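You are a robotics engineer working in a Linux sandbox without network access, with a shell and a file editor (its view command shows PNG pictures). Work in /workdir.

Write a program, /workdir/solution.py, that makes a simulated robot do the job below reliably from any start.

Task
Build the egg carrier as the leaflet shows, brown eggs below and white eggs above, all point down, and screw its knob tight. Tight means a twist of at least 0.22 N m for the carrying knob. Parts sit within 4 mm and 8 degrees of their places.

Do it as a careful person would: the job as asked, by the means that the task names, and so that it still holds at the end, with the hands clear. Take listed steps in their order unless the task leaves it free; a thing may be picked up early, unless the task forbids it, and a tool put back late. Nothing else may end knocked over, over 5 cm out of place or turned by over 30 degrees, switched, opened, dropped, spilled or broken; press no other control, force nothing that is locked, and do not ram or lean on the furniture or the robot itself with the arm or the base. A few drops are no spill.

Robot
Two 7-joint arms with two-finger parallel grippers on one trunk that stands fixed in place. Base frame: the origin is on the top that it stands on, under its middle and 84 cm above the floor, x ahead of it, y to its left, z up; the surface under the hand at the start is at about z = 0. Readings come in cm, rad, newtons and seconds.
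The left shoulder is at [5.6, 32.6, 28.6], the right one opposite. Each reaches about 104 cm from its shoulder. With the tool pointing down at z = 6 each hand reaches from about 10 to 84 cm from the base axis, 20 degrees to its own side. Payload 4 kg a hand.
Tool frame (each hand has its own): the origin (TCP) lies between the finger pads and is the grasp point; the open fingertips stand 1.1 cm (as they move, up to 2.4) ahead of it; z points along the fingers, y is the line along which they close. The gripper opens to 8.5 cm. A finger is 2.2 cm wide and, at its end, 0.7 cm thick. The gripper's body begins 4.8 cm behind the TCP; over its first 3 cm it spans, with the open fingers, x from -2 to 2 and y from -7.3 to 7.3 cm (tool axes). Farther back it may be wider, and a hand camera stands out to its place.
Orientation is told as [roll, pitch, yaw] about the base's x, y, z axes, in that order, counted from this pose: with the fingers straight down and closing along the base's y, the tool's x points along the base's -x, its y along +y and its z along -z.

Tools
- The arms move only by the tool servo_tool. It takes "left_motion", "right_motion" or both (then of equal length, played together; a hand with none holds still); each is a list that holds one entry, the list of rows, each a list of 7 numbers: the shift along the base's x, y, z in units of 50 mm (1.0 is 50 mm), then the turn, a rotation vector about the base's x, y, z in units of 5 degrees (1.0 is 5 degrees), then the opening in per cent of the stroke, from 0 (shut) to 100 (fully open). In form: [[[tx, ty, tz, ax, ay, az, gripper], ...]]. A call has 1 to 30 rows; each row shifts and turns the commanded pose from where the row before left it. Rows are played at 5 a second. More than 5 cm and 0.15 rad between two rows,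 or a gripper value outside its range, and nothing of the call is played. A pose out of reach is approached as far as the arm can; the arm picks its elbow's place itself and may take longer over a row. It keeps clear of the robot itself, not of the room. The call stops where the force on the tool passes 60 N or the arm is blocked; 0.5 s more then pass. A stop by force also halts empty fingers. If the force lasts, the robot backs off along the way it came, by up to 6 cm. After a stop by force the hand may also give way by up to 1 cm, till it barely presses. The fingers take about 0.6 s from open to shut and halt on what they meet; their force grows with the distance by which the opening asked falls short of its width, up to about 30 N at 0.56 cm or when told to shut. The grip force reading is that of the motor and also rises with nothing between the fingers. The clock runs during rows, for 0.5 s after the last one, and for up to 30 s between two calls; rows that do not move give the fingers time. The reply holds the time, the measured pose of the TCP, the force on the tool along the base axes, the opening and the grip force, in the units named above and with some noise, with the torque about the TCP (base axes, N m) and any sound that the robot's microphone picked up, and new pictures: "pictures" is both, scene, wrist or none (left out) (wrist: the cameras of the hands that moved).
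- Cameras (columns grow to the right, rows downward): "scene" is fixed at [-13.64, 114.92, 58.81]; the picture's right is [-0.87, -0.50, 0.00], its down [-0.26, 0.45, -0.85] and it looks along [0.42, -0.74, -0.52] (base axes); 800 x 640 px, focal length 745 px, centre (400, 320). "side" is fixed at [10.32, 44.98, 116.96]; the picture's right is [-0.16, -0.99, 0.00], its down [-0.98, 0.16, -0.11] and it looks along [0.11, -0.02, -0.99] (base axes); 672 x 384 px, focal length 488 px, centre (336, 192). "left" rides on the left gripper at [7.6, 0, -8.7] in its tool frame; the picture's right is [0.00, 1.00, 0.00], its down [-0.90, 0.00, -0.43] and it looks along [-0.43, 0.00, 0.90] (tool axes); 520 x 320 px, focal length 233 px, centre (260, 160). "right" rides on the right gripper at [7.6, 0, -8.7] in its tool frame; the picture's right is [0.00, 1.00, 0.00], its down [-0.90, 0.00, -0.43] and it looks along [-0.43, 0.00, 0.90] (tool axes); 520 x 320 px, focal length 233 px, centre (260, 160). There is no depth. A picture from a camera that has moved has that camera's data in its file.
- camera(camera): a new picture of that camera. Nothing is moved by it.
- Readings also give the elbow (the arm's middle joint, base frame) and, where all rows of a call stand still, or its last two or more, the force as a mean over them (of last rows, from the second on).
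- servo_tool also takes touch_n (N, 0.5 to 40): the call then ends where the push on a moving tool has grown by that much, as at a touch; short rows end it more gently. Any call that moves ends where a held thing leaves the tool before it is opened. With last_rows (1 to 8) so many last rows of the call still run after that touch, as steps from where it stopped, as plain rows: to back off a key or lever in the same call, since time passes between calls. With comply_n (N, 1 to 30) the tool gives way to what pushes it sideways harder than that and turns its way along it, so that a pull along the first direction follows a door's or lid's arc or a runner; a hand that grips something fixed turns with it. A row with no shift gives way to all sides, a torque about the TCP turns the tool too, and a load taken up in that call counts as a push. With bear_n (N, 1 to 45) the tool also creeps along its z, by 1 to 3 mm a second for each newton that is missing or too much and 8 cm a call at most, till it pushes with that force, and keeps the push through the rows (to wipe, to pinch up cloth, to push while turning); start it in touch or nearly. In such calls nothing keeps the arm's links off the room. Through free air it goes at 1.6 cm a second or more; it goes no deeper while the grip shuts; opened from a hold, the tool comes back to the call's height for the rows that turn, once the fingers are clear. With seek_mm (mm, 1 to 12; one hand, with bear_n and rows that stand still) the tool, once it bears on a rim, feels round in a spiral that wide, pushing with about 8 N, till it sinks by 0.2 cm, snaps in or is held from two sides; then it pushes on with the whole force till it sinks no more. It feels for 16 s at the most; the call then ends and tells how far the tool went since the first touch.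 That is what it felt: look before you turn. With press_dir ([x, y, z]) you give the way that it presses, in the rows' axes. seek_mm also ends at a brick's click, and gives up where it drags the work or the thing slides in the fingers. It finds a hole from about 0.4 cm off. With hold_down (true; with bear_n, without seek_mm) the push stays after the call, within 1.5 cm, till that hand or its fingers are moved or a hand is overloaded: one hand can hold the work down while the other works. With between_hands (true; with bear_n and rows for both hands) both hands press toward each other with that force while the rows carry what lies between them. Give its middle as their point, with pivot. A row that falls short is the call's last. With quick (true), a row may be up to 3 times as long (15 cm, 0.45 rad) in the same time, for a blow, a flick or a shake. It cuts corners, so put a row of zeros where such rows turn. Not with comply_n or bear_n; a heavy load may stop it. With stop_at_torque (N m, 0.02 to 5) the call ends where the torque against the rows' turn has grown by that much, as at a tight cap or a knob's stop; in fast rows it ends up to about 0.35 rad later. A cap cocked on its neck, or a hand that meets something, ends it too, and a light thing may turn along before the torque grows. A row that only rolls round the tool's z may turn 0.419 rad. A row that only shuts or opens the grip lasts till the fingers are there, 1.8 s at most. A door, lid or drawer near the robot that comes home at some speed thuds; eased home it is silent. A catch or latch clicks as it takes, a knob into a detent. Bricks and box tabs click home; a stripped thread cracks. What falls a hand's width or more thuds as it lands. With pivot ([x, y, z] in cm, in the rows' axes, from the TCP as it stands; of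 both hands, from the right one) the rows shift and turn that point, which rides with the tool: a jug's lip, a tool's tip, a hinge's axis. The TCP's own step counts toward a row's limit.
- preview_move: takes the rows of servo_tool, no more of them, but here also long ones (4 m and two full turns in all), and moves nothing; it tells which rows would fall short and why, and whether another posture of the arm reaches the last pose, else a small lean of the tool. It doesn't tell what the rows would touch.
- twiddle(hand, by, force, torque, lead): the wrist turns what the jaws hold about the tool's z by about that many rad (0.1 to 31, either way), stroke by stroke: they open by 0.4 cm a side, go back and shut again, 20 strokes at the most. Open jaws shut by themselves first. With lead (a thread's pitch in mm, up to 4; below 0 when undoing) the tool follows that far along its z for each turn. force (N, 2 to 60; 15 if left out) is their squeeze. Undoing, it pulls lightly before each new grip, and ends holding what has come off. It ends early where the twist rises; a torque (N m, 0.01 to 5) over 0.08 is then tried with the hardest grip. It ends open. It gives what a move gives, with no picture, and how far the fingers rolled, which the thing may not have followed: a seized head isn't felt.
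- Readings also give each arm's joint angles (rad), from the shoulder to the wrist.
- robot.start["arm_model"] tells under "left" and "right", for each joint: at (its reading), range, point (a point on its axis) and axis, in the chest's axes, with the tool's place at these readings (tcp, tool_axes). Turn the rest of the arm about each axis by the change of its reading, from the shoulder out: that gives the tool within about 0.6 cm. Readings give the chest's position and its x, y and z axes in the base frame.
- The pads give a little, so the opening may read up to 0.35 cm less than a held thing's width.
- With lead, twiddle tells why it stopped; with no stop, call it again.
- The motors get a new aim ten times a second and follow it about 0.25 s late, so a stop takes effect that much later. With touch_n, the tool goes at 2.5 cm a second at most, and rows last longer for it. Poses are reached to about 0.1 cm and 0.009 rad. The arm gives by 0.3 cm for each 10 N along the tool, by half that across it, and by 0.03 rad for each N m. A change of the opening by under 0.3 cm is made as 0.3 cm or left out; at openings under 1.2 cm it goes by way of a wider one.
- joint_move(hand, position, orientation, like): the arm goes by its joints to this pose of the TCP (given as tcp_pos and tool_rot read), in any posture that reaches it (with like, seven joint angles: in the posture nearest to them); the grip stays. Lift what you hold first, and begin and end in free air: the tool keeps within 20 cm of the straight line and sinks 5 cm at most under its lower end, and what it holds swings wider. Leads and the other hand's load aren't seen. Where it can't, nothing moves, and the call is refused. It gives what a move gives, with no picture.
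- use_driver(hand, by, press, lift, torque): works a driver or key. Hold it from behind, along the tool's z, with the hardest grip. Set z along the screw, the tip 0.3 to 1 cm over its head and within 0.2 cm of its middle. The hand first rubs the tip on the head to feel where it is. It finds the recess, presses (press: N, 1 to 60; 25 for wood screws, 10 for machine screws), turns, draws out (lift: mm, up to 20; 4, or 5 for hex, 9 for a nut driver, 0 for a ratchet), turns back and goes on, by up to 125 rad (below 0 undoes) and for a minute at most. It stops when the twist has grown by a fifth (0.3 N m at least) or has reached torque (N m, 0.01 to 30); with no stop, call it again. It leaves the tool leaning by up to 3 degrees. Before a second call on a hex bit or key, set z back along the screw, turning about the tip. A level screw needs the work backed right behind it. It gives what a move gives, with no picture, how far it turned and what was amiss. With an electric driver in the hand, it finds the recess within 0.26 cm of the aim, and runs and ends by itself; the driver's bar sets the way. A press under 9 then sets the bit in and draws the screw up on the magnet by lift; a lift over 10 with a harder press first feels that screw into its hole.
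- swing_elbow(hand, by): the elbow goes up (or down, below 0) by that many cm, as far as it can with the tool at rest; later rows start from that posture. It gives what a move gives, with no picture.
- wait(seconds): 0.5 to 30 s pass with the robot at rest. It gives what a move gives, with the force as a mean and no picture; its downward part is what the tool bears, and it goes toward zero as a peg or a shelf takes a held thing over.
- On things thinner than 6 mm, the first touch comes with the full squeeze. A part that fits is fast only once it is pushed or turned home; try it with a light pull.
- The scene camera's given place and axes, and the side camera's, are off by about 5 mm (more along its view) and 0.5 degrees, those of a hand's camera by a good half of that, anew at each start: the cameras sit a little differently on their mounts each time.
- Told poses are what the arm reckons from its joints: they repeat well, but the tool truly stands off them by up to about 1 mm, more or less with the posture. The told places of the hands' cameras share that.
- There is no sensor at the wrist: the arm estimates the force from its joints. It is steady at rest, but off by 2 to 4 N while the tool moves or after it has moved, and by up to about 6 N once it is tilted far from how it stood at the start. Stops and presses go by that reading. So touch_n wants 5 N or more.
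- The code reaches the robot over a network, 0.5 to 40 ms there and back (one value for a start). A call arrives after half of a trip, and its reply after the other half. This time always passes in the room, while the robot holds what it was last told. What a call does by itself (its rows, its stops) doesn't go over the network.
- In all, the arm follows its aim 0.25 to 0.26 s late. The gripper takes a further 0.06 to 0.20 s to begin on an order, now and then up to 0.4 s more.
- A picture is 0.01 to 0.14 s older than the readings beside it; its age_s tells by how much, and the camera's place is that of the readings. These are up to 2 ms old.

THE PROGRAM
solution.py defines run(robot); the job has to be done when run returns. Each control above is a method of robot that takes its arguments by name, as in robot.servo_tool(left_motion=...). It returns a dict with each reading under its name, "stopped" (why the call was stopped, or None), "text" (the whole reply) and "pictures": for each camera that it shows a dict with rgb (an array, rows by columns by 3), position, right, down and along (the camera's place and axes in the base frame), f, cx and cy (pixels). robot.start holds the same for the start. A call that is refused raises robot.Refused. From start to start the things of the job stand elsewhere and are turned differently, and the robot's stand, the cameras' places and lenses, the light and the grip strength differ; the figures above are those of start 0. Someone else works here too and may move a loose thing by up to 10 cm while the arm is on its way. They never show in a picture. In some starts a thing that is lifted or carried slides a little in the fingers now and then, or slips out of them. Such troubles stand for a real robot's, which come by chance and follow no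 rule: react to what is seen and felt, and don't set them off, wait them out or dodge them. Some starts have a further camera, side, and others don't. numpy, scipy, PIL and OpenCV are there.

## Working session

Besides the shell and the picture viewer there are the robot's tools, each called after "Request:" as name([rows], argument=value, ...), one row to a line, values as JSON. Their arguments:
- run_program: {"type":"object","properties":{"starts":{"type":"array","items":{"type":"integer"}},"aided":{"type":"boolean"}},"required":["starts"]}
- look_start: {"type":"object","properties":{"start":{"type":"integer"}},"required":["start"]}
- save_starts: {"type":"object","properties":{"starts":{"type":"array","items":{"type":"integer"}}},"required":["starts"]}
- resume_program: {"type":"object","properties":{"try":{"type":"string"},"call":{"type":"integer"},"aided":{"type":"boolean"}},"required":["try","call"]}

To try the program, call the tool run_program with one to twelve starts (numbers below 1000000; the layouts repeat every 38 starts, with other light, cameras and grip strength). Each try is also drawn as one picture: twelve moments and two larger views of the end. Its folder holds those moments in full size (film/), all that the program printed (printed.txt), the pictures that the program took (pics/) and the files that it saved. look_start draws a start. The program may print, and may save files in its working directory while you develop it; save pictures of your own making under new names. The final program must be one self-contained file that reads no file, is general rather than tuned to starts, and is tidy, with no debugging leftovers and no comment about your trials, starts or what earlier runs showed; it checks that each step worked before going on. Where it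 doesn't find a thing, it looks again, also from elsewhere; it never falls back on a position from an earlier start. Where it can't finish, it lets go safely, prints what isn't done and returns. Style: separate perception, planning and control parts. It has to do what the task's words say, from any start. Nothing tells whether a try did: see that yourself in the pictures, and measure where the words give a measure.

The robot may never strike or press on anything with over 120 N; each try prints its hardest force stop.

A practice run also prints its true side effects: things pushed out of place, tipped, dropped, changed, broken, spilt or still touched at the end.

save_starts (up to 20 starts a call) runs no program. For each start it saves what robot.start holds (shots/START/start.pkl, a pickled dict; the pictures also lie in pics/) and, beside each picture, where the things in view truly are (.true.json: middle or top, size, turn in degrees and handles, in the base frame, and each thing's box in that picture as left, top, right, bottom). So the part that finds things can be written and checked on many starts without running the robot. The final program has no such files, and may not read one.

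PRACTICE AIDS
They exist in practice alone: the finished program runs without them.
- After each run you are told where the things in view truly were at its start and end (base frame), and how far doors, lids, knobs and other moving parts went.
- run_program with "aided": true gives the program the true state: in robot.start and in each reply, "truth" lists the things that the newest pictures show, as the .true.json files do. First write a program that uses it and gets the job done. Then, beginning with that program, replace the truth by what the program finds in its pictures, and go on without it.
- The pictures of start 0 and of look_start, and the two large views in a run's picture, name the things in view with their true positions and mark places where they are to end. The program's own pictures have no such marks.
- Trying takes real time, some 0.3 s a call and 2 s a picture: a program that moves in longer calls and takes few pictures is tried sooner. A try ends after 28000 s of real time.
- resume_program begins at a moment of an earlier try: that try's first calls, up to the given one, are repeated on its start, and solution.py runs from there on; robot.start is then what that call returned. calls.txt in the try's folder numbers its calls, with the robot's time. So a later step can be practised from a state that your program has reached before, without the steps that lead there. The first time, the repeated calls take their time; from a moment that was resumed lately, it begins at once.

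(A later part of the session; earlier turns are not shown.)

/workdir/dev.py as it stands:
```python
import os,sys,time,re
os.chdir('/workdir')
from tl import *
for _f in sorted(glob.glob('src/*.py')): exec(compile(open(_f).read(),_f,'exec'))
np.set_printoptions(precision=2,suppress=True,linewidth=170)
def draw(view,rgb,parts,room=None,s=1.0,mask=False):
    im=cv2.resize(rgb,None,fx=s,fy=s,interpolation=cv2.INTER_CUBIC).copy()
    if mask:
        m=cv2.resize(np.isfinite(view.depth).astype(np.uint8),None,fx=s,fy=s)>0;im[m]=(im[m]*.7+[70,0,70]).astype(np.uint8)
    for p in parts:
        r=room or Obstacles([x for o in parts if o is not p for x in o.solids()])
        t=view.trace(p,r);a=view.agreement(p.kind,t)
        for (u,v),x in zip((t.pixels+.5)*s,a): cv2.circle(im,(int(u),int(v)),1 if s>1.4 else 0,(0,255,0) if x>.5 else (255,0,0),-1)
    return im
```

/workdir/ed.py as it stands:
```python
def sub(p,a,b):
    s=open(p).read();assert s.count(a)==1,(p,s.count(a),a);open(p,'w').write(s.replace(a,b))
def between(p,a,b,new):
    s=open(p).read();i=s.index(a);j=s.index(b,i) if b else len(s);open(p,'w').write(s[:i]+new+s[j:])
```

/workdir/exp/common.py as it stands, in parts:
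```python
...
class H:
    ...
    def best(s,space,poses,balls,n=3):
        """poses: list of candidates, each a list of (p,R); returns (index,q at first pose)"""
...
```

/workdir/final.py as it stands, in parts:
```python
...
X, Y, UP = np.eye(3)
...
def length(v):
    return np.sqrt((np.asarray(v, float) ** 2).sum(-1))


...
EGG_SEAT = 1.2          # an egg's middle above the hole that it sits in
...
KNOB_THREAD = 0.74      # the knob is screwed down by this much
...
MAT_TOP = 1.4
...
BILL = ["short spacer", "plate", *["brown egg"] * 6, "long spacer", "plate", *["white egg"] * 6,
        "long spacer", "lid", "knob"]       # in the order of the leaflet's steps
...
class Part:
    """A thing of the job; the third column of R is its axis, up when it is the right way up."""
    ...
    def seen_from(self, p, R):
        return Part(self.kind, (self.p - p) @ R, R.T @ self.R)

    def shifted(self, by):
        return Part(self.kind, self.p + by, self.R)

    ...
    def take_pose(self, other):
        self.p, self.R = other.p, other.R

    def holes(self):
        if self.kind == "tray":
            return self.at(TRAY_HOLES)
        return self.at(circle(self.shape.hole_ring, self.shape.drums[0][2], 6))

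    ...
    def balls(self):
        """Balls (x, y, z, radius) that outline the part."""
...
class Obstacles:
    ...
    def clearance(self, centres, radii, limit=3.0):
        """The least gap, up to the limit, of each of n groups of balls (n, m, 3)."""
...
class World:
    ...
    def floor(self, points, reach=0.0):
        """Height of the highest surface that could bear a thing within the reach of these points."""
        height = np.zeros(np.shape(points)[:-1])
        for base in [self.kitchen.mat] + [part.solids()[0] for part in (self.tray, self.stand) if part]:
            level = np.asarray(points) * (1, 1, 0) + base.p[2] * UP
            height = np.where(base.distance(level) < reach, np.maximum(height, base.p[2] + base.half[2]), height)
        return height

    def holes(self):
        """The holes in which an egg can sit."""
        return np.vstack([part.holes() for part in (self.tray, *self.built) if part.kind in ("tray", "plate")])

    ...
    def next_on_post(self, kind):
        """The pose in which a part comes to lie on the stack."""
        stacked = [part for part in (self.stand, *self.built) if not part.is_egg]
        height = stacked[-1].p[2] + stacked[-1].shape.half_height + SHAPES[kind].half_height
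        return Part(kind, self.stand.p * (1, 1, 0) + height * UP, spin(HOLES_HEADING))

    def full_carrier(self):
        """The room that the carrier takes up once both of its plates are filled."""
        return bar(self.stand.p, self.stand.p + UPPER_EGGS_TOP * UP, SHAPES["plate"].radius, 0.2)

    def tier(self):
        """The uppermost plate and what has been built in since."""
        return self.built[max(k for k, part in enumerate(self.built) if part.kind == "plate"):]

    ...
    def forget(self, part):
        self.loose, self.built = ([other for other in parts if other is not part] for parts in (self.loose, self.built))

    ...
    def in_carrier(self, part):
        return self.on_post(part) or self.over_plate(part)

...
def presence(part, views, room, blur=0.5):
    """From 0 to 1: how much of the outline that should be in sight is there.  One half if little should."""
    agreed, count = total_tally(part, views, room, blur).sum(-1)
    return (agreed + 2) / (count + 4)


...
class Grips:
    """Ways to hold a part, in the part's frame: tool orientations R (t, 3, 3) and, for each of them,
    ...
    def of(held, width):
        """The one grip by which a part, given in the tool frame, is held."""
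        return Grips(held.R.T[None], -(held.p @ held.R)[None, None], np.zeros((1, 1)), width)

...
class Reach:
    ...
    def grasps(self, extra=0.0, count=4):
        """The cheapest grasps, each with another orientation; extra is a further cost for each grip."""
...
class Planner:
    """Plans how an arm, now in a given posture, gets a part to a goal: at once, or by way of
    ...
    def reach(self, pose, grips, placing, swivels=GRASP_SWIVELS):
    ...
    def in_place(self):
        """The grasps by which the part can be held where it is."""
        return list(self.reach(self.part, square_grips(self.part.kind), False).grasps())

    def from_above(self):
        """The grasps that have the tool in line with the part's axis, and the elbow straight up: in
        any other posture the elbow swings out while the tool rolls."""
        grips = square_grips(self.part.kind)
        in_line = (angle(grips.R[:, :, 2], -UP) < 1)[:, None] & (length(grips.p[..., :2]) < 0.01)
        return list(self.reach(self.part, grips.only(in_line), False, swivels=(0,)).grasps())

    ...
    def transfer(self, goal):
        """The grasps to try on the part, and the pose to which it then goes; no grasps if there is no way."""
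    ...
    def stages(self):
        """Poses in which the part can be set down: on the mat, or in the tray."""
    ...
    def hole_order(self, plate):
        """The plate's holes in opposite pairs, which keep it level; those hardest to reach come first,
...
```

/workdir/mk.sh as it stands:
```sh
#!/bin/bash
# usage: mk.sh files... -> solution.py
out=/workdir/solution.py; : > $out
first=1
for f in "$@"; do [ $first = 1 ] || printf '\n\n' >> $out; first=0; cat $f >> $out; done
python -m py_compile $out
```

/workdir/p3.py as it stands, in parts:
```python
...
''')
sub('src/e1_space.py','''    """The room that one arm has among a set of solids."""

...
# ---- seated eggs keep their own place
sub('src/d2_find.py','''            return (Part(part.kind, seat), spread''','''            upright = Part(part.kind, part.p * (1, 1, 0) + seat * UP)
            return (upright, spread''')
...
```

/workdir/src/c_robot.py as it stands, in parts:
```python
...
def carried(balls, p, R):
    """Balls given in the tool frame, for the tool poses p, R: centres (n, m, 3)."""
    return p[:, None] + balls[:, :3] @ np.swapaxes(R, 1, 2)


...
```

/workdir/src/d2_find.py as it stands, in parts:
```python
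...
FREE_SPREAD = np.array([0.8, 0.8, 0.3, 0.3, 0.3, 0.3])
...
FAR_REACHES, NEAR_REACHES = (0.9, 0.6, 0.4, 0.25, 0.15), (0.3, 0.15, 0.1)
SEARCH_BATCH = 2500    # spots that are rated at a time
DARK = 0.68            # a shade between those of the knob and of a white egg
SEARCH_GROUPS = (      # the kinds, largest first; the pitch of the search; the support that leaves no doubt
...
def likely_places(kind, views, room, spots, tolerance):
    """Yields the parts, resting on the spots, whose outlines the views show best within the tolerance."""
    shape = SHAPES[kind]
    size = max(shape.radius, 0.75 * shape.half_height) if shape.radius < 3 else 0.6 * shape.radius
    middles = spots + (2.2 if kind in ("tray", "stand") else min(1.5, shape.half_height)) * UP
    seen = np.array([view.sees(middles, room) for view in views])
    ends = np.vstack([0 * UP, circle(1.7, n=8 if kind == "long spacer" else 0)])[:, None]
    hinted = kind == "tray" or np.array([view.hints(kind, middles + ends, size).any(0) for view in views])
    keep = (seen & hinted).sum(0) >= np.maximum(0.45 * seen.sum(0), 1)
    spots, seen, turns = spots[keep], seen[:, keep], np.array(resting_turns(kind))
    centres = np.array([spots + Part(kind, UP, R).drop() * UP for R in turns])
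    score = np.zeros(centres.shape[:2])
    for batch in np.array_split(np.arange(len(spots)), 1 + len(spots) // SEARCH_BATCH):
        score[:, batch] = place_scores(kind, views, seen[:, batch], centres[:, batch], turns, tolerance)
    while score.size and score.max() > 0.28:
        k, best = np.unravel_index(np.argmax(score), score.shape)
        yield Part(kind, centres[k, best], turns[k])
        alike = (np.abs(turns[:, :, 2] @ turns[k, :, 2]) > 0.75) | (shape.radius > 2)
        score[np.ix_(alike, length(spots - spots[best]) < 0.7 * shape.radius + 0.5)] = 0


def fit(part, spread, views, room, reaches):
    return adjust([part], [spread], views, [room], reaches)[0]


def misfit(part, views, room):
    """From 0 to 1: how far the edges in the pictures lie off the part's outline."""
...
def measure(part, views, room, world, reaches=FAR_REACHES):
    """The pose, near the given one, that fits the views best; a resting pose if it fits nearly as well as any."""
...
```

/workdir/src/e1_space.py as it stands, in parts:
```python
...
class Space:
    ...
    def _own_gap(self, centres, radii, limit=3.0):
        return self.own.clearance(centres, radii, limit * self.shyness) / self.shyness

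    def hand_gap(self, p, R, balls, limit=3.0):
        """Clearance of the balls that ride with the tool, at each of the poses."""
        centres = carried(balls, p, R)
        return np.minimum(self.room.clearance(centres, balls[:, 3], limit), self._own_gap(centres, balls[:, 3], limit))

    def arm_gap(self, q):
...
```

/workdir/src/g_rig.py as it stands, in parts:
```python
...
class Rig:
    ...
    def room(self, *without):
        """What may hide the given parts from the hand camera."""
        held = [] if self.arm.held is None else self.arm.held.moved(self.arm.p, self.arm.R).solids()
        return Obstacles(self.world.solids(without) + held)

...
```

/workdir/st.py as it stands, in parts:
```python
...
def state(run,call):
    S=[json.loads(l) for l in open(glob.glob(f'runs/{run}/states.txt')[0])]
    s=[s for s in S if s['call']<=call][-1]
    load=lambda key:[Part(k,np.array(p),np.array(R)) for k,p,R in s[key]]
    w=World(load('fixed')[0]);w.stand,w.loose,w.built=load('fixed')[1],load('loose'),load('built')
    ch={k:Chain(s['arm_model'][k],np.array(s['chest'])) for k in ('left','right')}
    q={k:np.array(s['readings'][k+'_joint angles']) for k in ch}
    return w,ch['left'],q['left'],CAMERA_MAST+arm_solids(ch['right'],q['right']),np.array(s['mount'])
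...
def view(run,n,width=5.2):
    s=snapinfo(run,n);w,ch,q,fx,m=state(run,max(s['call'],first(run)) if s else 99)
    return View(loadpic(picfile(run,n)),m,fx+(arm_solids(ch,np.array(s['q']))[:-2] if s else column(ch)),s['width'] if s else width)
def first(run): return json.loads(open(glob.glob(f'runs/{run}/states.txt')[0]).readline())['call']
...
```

```bash
cd /workdir && ls -d runs/02[5-9]* runs/030* | sed 's/runs\///' | awk -F'start' '{print $2%38, $0}' | sort -n | awk '{a[$1]=a[$1]" "$2} END{for(k in a) print k, a[k]}' | sort -n; cat sv.py | head -20
```

```text
0  025_start228 026_start266
1  025_start229
2  025_start230 026_start268 027_start306 028_start306 030_start306
3  026_start269 030_start307
4  026_start270
7  025_start235 030_start311
8  026_start274
9  025_start237
10  025_start238 030_start314
12  026_start278
13  025_start241 030_start317
14  026_start280
17  025_start245
19  026_start285
20  025_start248 027_start324 028_start324 029_start324
21  027_start325 028_start325 030_start325
23  027_start327 028_start327
25  025_start215 026_start291 027_start329 028_start329 030_start329
26  026_start292 027_start330 028_start330 030_start330
27  027_start331 028_start331 030_start331
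29  026_start295 027_start333 028_start333 030_start333
31  025_start221
32  027_start336 028_start336 030_start336
34  025_start224
35  027_start339 028_start339
36  026_start302 027_start340 028_start340
37  027_start341 028_start341 030_start341
from dev import *
RUNS={10:'runs/013_start10',**{s:f'runs/014_start{s}' for s in (40,41,45,47,50,58,63,65,67)}}
COL=[bar((5.6,32.6,0),(5.6,32.6,30),5.5)]
def load(s):
    pics=[loadpic(f) for f in sorted(glob.glob(RUNS[s]+'/pics/*left.png'))[1:9]]
    m=np.zeros(6);return pics,[View(p,m,COL,8.5) for p in pics],m
def true_parts(s):
    out=[]
    for t in truth(s%38):
        k=t['name'].replace('egg plate','plate');y,ti=np.radians(t['yaw']),np.radians(t['tilt'])
        out.append(Part(k,np.array(t['centre'],float),spin(t['yaw'])@turn(ti*X) if k!='plate' or ti>0.01 else spin(t['yaw'])))
    return out
def true_world(s):
    o=offs(s%38);w=World(Part('tray',np.array([33,70.8+o,2.4])));w.stand=Part('stand',np.array([27,51.5+o,2.]))
    w.loose=[p for p in true_parts(s) if p.lean<3];return w
def calibrated(s):
    pics,views,m=load(s);w=true_world(s);ps=[w.tray]+w.loose
    sp=[np.array([.3,.3,.02,.002,.002,.02])]*len(ps)
    new=adjust(ps,sp,views,[w.room(p) for p in ps],(.6,.4,.25,.15,.15),[m])
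    off=np.mean([b.p-a.p for a,b in zip(ps,new)],0)
```

```bash
cd /workdir && cat > t86.py <<'EOF'
from st import *
import time
G=Planner.transfer.__globals__;best=[]
G['log']=lambda *a:best.append(a[1][0]) if 'options' in a[0] else None
def pickrun(lay):
    for d in sorted(glob.glob('runs/0*_start*'),reverse=True):
        if int(d.split('start')[1])%38==lay and os.path.exists(d+'/states.txt') and d[5:8] not in('029','018'):
            run=d[5:]
            try: w,ch,q,fx,m=state(run,first(run))
            except Exception: continue
            if len(w.loose)==len(BILL) and not w.built: return run,w,ch,q,fx
for lay in map(int,sys.argv[1:]):
    r=pickrun(lay)
    if not r: print(lay,'no state');continue
    run,w,ch,q,fx=r;t0=time.time();notes=[];costs=[]
    def carry(part,goal):
        global q
        gs,t=Planner(w,ch,q,fx,part).transfer(goal)
        if not gs: notes.append(f'NO {part.kind} {part.p.round(1)} lean {part.lean:.0f}');return None
        g=gs[0];costs.append(best[-1]);w.forget(part)
        held=part.seen_from(g.p,g.R)
        g2=list(Planner(w,ch,g.q,fx,t).reach(t,Grips.of(held,g.width),True).grasps())
        if not g2: notes.append(f'NOPUT {part.kind} {part.p.round(1)}')
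        else: q=g2[0].q
        if t is not goal or abs(g.q[1])>1.35 or abs(q[1])>1.35: notes.append(f'{part.kind} {part.p.round(1)} lean {part.lean:.0f} c{best[-1]:.1f} w{g.width:.2f} q2 {g.q[1]:.2f},{q[1]:.2f}'+(' staged'*(t is not goal)))
        if not w.in_carrier(t): w.loose.append(t)
        return t
    def place(goal):
        for _ in range(5):
            c=sorted((p for p in w.loose if p.kind==goal.kind),key=lambda part:(length(part.p-goal.p)>2,part.lean>15,w.floor(part.p)>MAT_TOP,length(part.p-goal.p)))
            t=next(filter(None,(carry(p,goal) for p in c)),None)
            if t is goal: w.built.append(goal);return
            if t is None: break
        notes.append('FAILED '+goal.kind);w.built.append(goal)
    for kind,_ in groupby(BILL):
        if kind=='plate':
            for part in [p for p in w.loose if length(p.p-w.stand.p)<20]:
                later=Planner(w,ch,q,fx+[w.full_carrier()],part)
                if not later.in_place(): notes.append('clear');carry(part,min(later.stages(),key=lambda s:s.lean))
        if kind.endswith('egg'):
            plate=w.tier()[0]
            for h in Planner(w,ch,q,fx,Part(kind,plate.p)).hole_order(plate): place(Part(kind,plate.holes()[h]+EGG_SEAT*UP))
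        else: place(w.next_on_post(kind).shifted(KNOB_THREAD*UP*(kind=='knob')))
    k=w.built[-1]
    print(lay,run,f'{time.time()-t0:.0f}s mean {np.mean(costs):.1f} knob',len(Planner(w,ch,q,fx,k).from_above()),*notes,sep='\n    ' if notes else ' ',flush=True)
EOF
export OMP_NUM_THREADS=1 OPENBLAS_NUM_THREADS=1; (timeout 560 python t86.py 29 25 2 1 10 11 14 17 > o1.txt 2>&1 &) ; timeout 560 python t86.py 19 22 30 34 35 20 0 9 > o2.txt 2>&1; cat o1.txt o2.txt
```

```text
29
    030_start333
    98s mean 5.5 knob
    4
    clear
    brown egg [12.7 28.9  2.1] lean 87 c14.4 w4.41 q2 0.78,0.90 staged
    white egg [57.2 54.4  2.3] lean 115 c16.1 w5.38 q2 0.72,0.81 staged
25
    030_start329
    52s mean 3.7 knob
    4
    clear
2
    030_start306
    81s mean 5.2 knob
    4
    white egg [59.3 43.1  2.3] lean 106 c17.5 w5.62 q2 1.04,0.56 staged
    white egg [32.   0.   3.7] lean 106 c8.4 w4.28 q2 0.67,1.38
1
    025_start229
    67s mean 4.9 knob
    4
    white egg [54.6 48.8  2.1] lean 81 c16.3 w5.62 q2 1.02,0.59 staged
10
    030_start314
    81s mean 5.0 knob
    4
    long spacer [50.1 20.2  2.2] lean 49 c10.0 w2.00 q2 -1.23,-1.09 staged
11 024_start201 48s mean 4.3 knob 4
14 026_start280 48s mean 4.5 knob 4
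19
    026_start285
    72s mean 5.0 knob
    4
    brown egg [ 6.7 53.9  2.2] lean 122 c16.3 w5.05 q2 1.08,0.74 staged
22 024_start212 50s mean 4.3 knob 4
30 024_start220 50s mean 4.4 knob 4
34 025_start224 50s mean 4.4 knob 4
35
    028_start339
    68s mean 4.9 knob
    4
    white egg [52.7 51.5  2.1] lean 87 c13.4 w4.28 q2 0.92,0.63 staged
    white egg [32.1 13.   3.5] lean 80 c7.8 w4.28 q2 1.41,0.40
20
    028_start324
    85s mean 5.1 knob
    4
    white egg [54.9 67.3  2.4] lean 111 c20.9 w5.38 q2 1.08,0.52 staged
    white egg [31.9 16.5  3.7] lean 111 c12.2 w4.28 q2 1.37,1.29 staged
0
    026_start266
    92s mean 4.6 knob
    4
    brown egg [ 9.3 72.8  2.3] lean 119 c13.7 w4.28 q2 0.61,1.29 staged
9
    025_start237
    56s mean 3.8 knob
    4
    plate [40.7 13.3  2.5] lean 0 c4.6 w2.20 q2 1.37,0.90
```

```bash
cd /workdir && cat > e1.py <<'EOF'
from ed import *
sub('src/e1_space.py','''        centres = carried(balls, p, R)
        return np.minimum(self.room.clearance(centres, balls[:, 3], limit), self._own_gap(centres, balls[:, 3], limit))
''','''        gaps, radii = np.zeros(len(p)), balls[:, 3]
        for batch in batches(len(p)):
            centres = carried(balls, p[batch], R[batch])
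            gaps[batch] = np.minimum(self.room.clearance(centres, radii, limit), self._own_gap(centres, radii, limit))
        return gaps
''')
sub('src/d2_find.py','''SEARCH_BATCH = 2500    # spots that are rated at a time
''','')
sub('src/d2_find.py','np.array_split(np.arange(len(spots)), 1 + len(spots) // SEARCH_BATCH)','batches(len(spots))')
EOF
python e1.py; cat src/a_head.py
```

```text
"""Builds the egg carrier of the leaflet with the left arm and its hand camera.

The file has five parts: models (parts, robot, kitchen), perception, planning,
control, and the job itself.  Lengths are in cm, in the robot's base frame.
"""
import re
from contextlib import suppress
from dataclasses import dataclass, field, replace
from functools import cache, cached_property
from itertools import groupby, islice

import cv2
import numpy as np
from scipy.spatial.transform import Rotation

X, Y, UP = np.eye(3)
TOOL_DOWN = np.diag([-1.0, 1.0, -1.0])


def unit(v):
    v = np.asarray(v, float)
    return v / np.maximum(np.linalg.norm(v, axis=-1, keepdims=True), 1e-12)


def length(v):
    return np.sqrt((np.asarray(v, float) ** 2).sum(-1))


def turn(rotvec):
    return Rotation.from_rotvec(rotvec).as_matrix()


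def turn_between(a, b):
    """Rotation vector(s) that take the orientation a to the orientation b."""
    return Rotation.from_matrix(b @ np.swapaxes(a, -1, -2)).as_rotvec()


def spin(degrees):
    """Rotation(s) about the vertical."""
    return turn(np.multiply.outer(np.radians(degrees), UP))


def upright_to(axis):
    """The least rotation that takes the vertical to this axis."""
    normal = np.cross(UP, axis)
    if length(normal) < 1e-9:
        return np.eye(3) if axis[2] > 0 else turn(np.pi * X)
    return turn(unit(normal) * np.arctan2(length(normal), axis[2]))


def angle(a, b):
    """Angle between two directions, in degrees."""
    return np.degrees(np.arccos(np.clip((unit(a) * unit(b)).sum(-1), -1, 1)))


def tool_axes(heading, tilt):
    """Tool orientation(s): turned by heading about the vertical, and tilted about the
    closing line so that the camera sinks (tilt > 0) or rises (tilt < 0).  In degrees."""
    return spin(heading) @ turn(np.multiply.outer(-np.radians(tilt), Y)) @ TOOL_DOWN


def grid(*values):
    """All combinations of the values, as one flat array for each."""
    return [axis.ravel().astype(float) for axis in np.meshgrid(*values, indexing="ij")]


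def circle(radius, z=0.0, n=48, centre=(0.0, 0.0)):
    a = np.arange(n) * 2 * np.pi / n
    return np.stack([centre[0] + radius * np.cos(a), centre[1] + radius * np.sin(a), np.full(n, z)], 1)
```

```bash
cd /workdir && cat > e1.py <<'EOF'
from ed import *
sub('src/a_head.py','''def circle(radius''','''def batches(count, size=2500):
    """The indices up to the count, in runs that are short enough to be worked on at once."""
    return np.array_split(np.arange(count), 1 + count // size)


def circle(radius''')
EOF
python e1.py && ./mk.sh src/*.py && cat > t87.py <<'EOF'
from st import *
import resource,time
run='030_start329'
for call,pics in ((127,(24,25,26)),(512,(98,99))):
    w,ch,q,fx,m=state(run,call)
    part=[p for p in w.loose if p.kind=='long spacer' and p.lean>45][0]
    views=[view(run,n) for n in pics];room=w.room(part)
    s=measure(part,views,room,w);print(s.p,s.lean,misfit(s,views,room),presence(s,views,room))
    free=fit(part,FREE_SPREAD,views,room,FAR_REACHES);print(' free',free.p,free.lean,misfit(free,views,room))
    if call==127:
        part.take_pose(s);t=time.time()
        if not w.built: w.built=[w.next_on_post('short spacer')]
        later=Planner(w,ch,q,fx+[w.full_carrier()],part)
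        gs,tg=Planner(w,ch,q,fx,part).transfer(min(later.stages(),key=lambda s:s.lean));print(len(gs),tg.p,tg.lean,time.time()-t,[g.q.round(2) for g in gs])
print(resource.getrusage(0).ru_maxrss//1000)
EOF
python t87.py; python lint.py
```

```text
[15.87 41.5   0.98] 90.01731028644596 0.5446700237214082 0.7147483291208888
 free [15.67 41.55  0.76] 91.21100785032179 0.3224586421454566
4 [31.95  3.07  3.5 ] 0.0 2.7300174236297607 [array([-1.06,  0.93, -1.22,  2.28,  0.68,  1.38, -0.74]), array([-1.05,  0.93, -1.22,  2.27,  0.68,  1.38,  2.41]), array([-0.97,  1.01, -1.13,  2.2 ,  0.65,  1.46,  2.41]), array([-1.  ,  1.38, -1.39,  2.11,  0.7 ,  1.79,  2.08])]
[15.64 41.68  1.  ] 90.01954138845835 0.43884930532639654 0.746967461326275
 free [15.7  41.59  0.87] 90.4489769802329 0.33644543948612127
143
unused []
undefined []
  local unused adjust {'mount'}
2509 lines; over 120: 0 max 120
```

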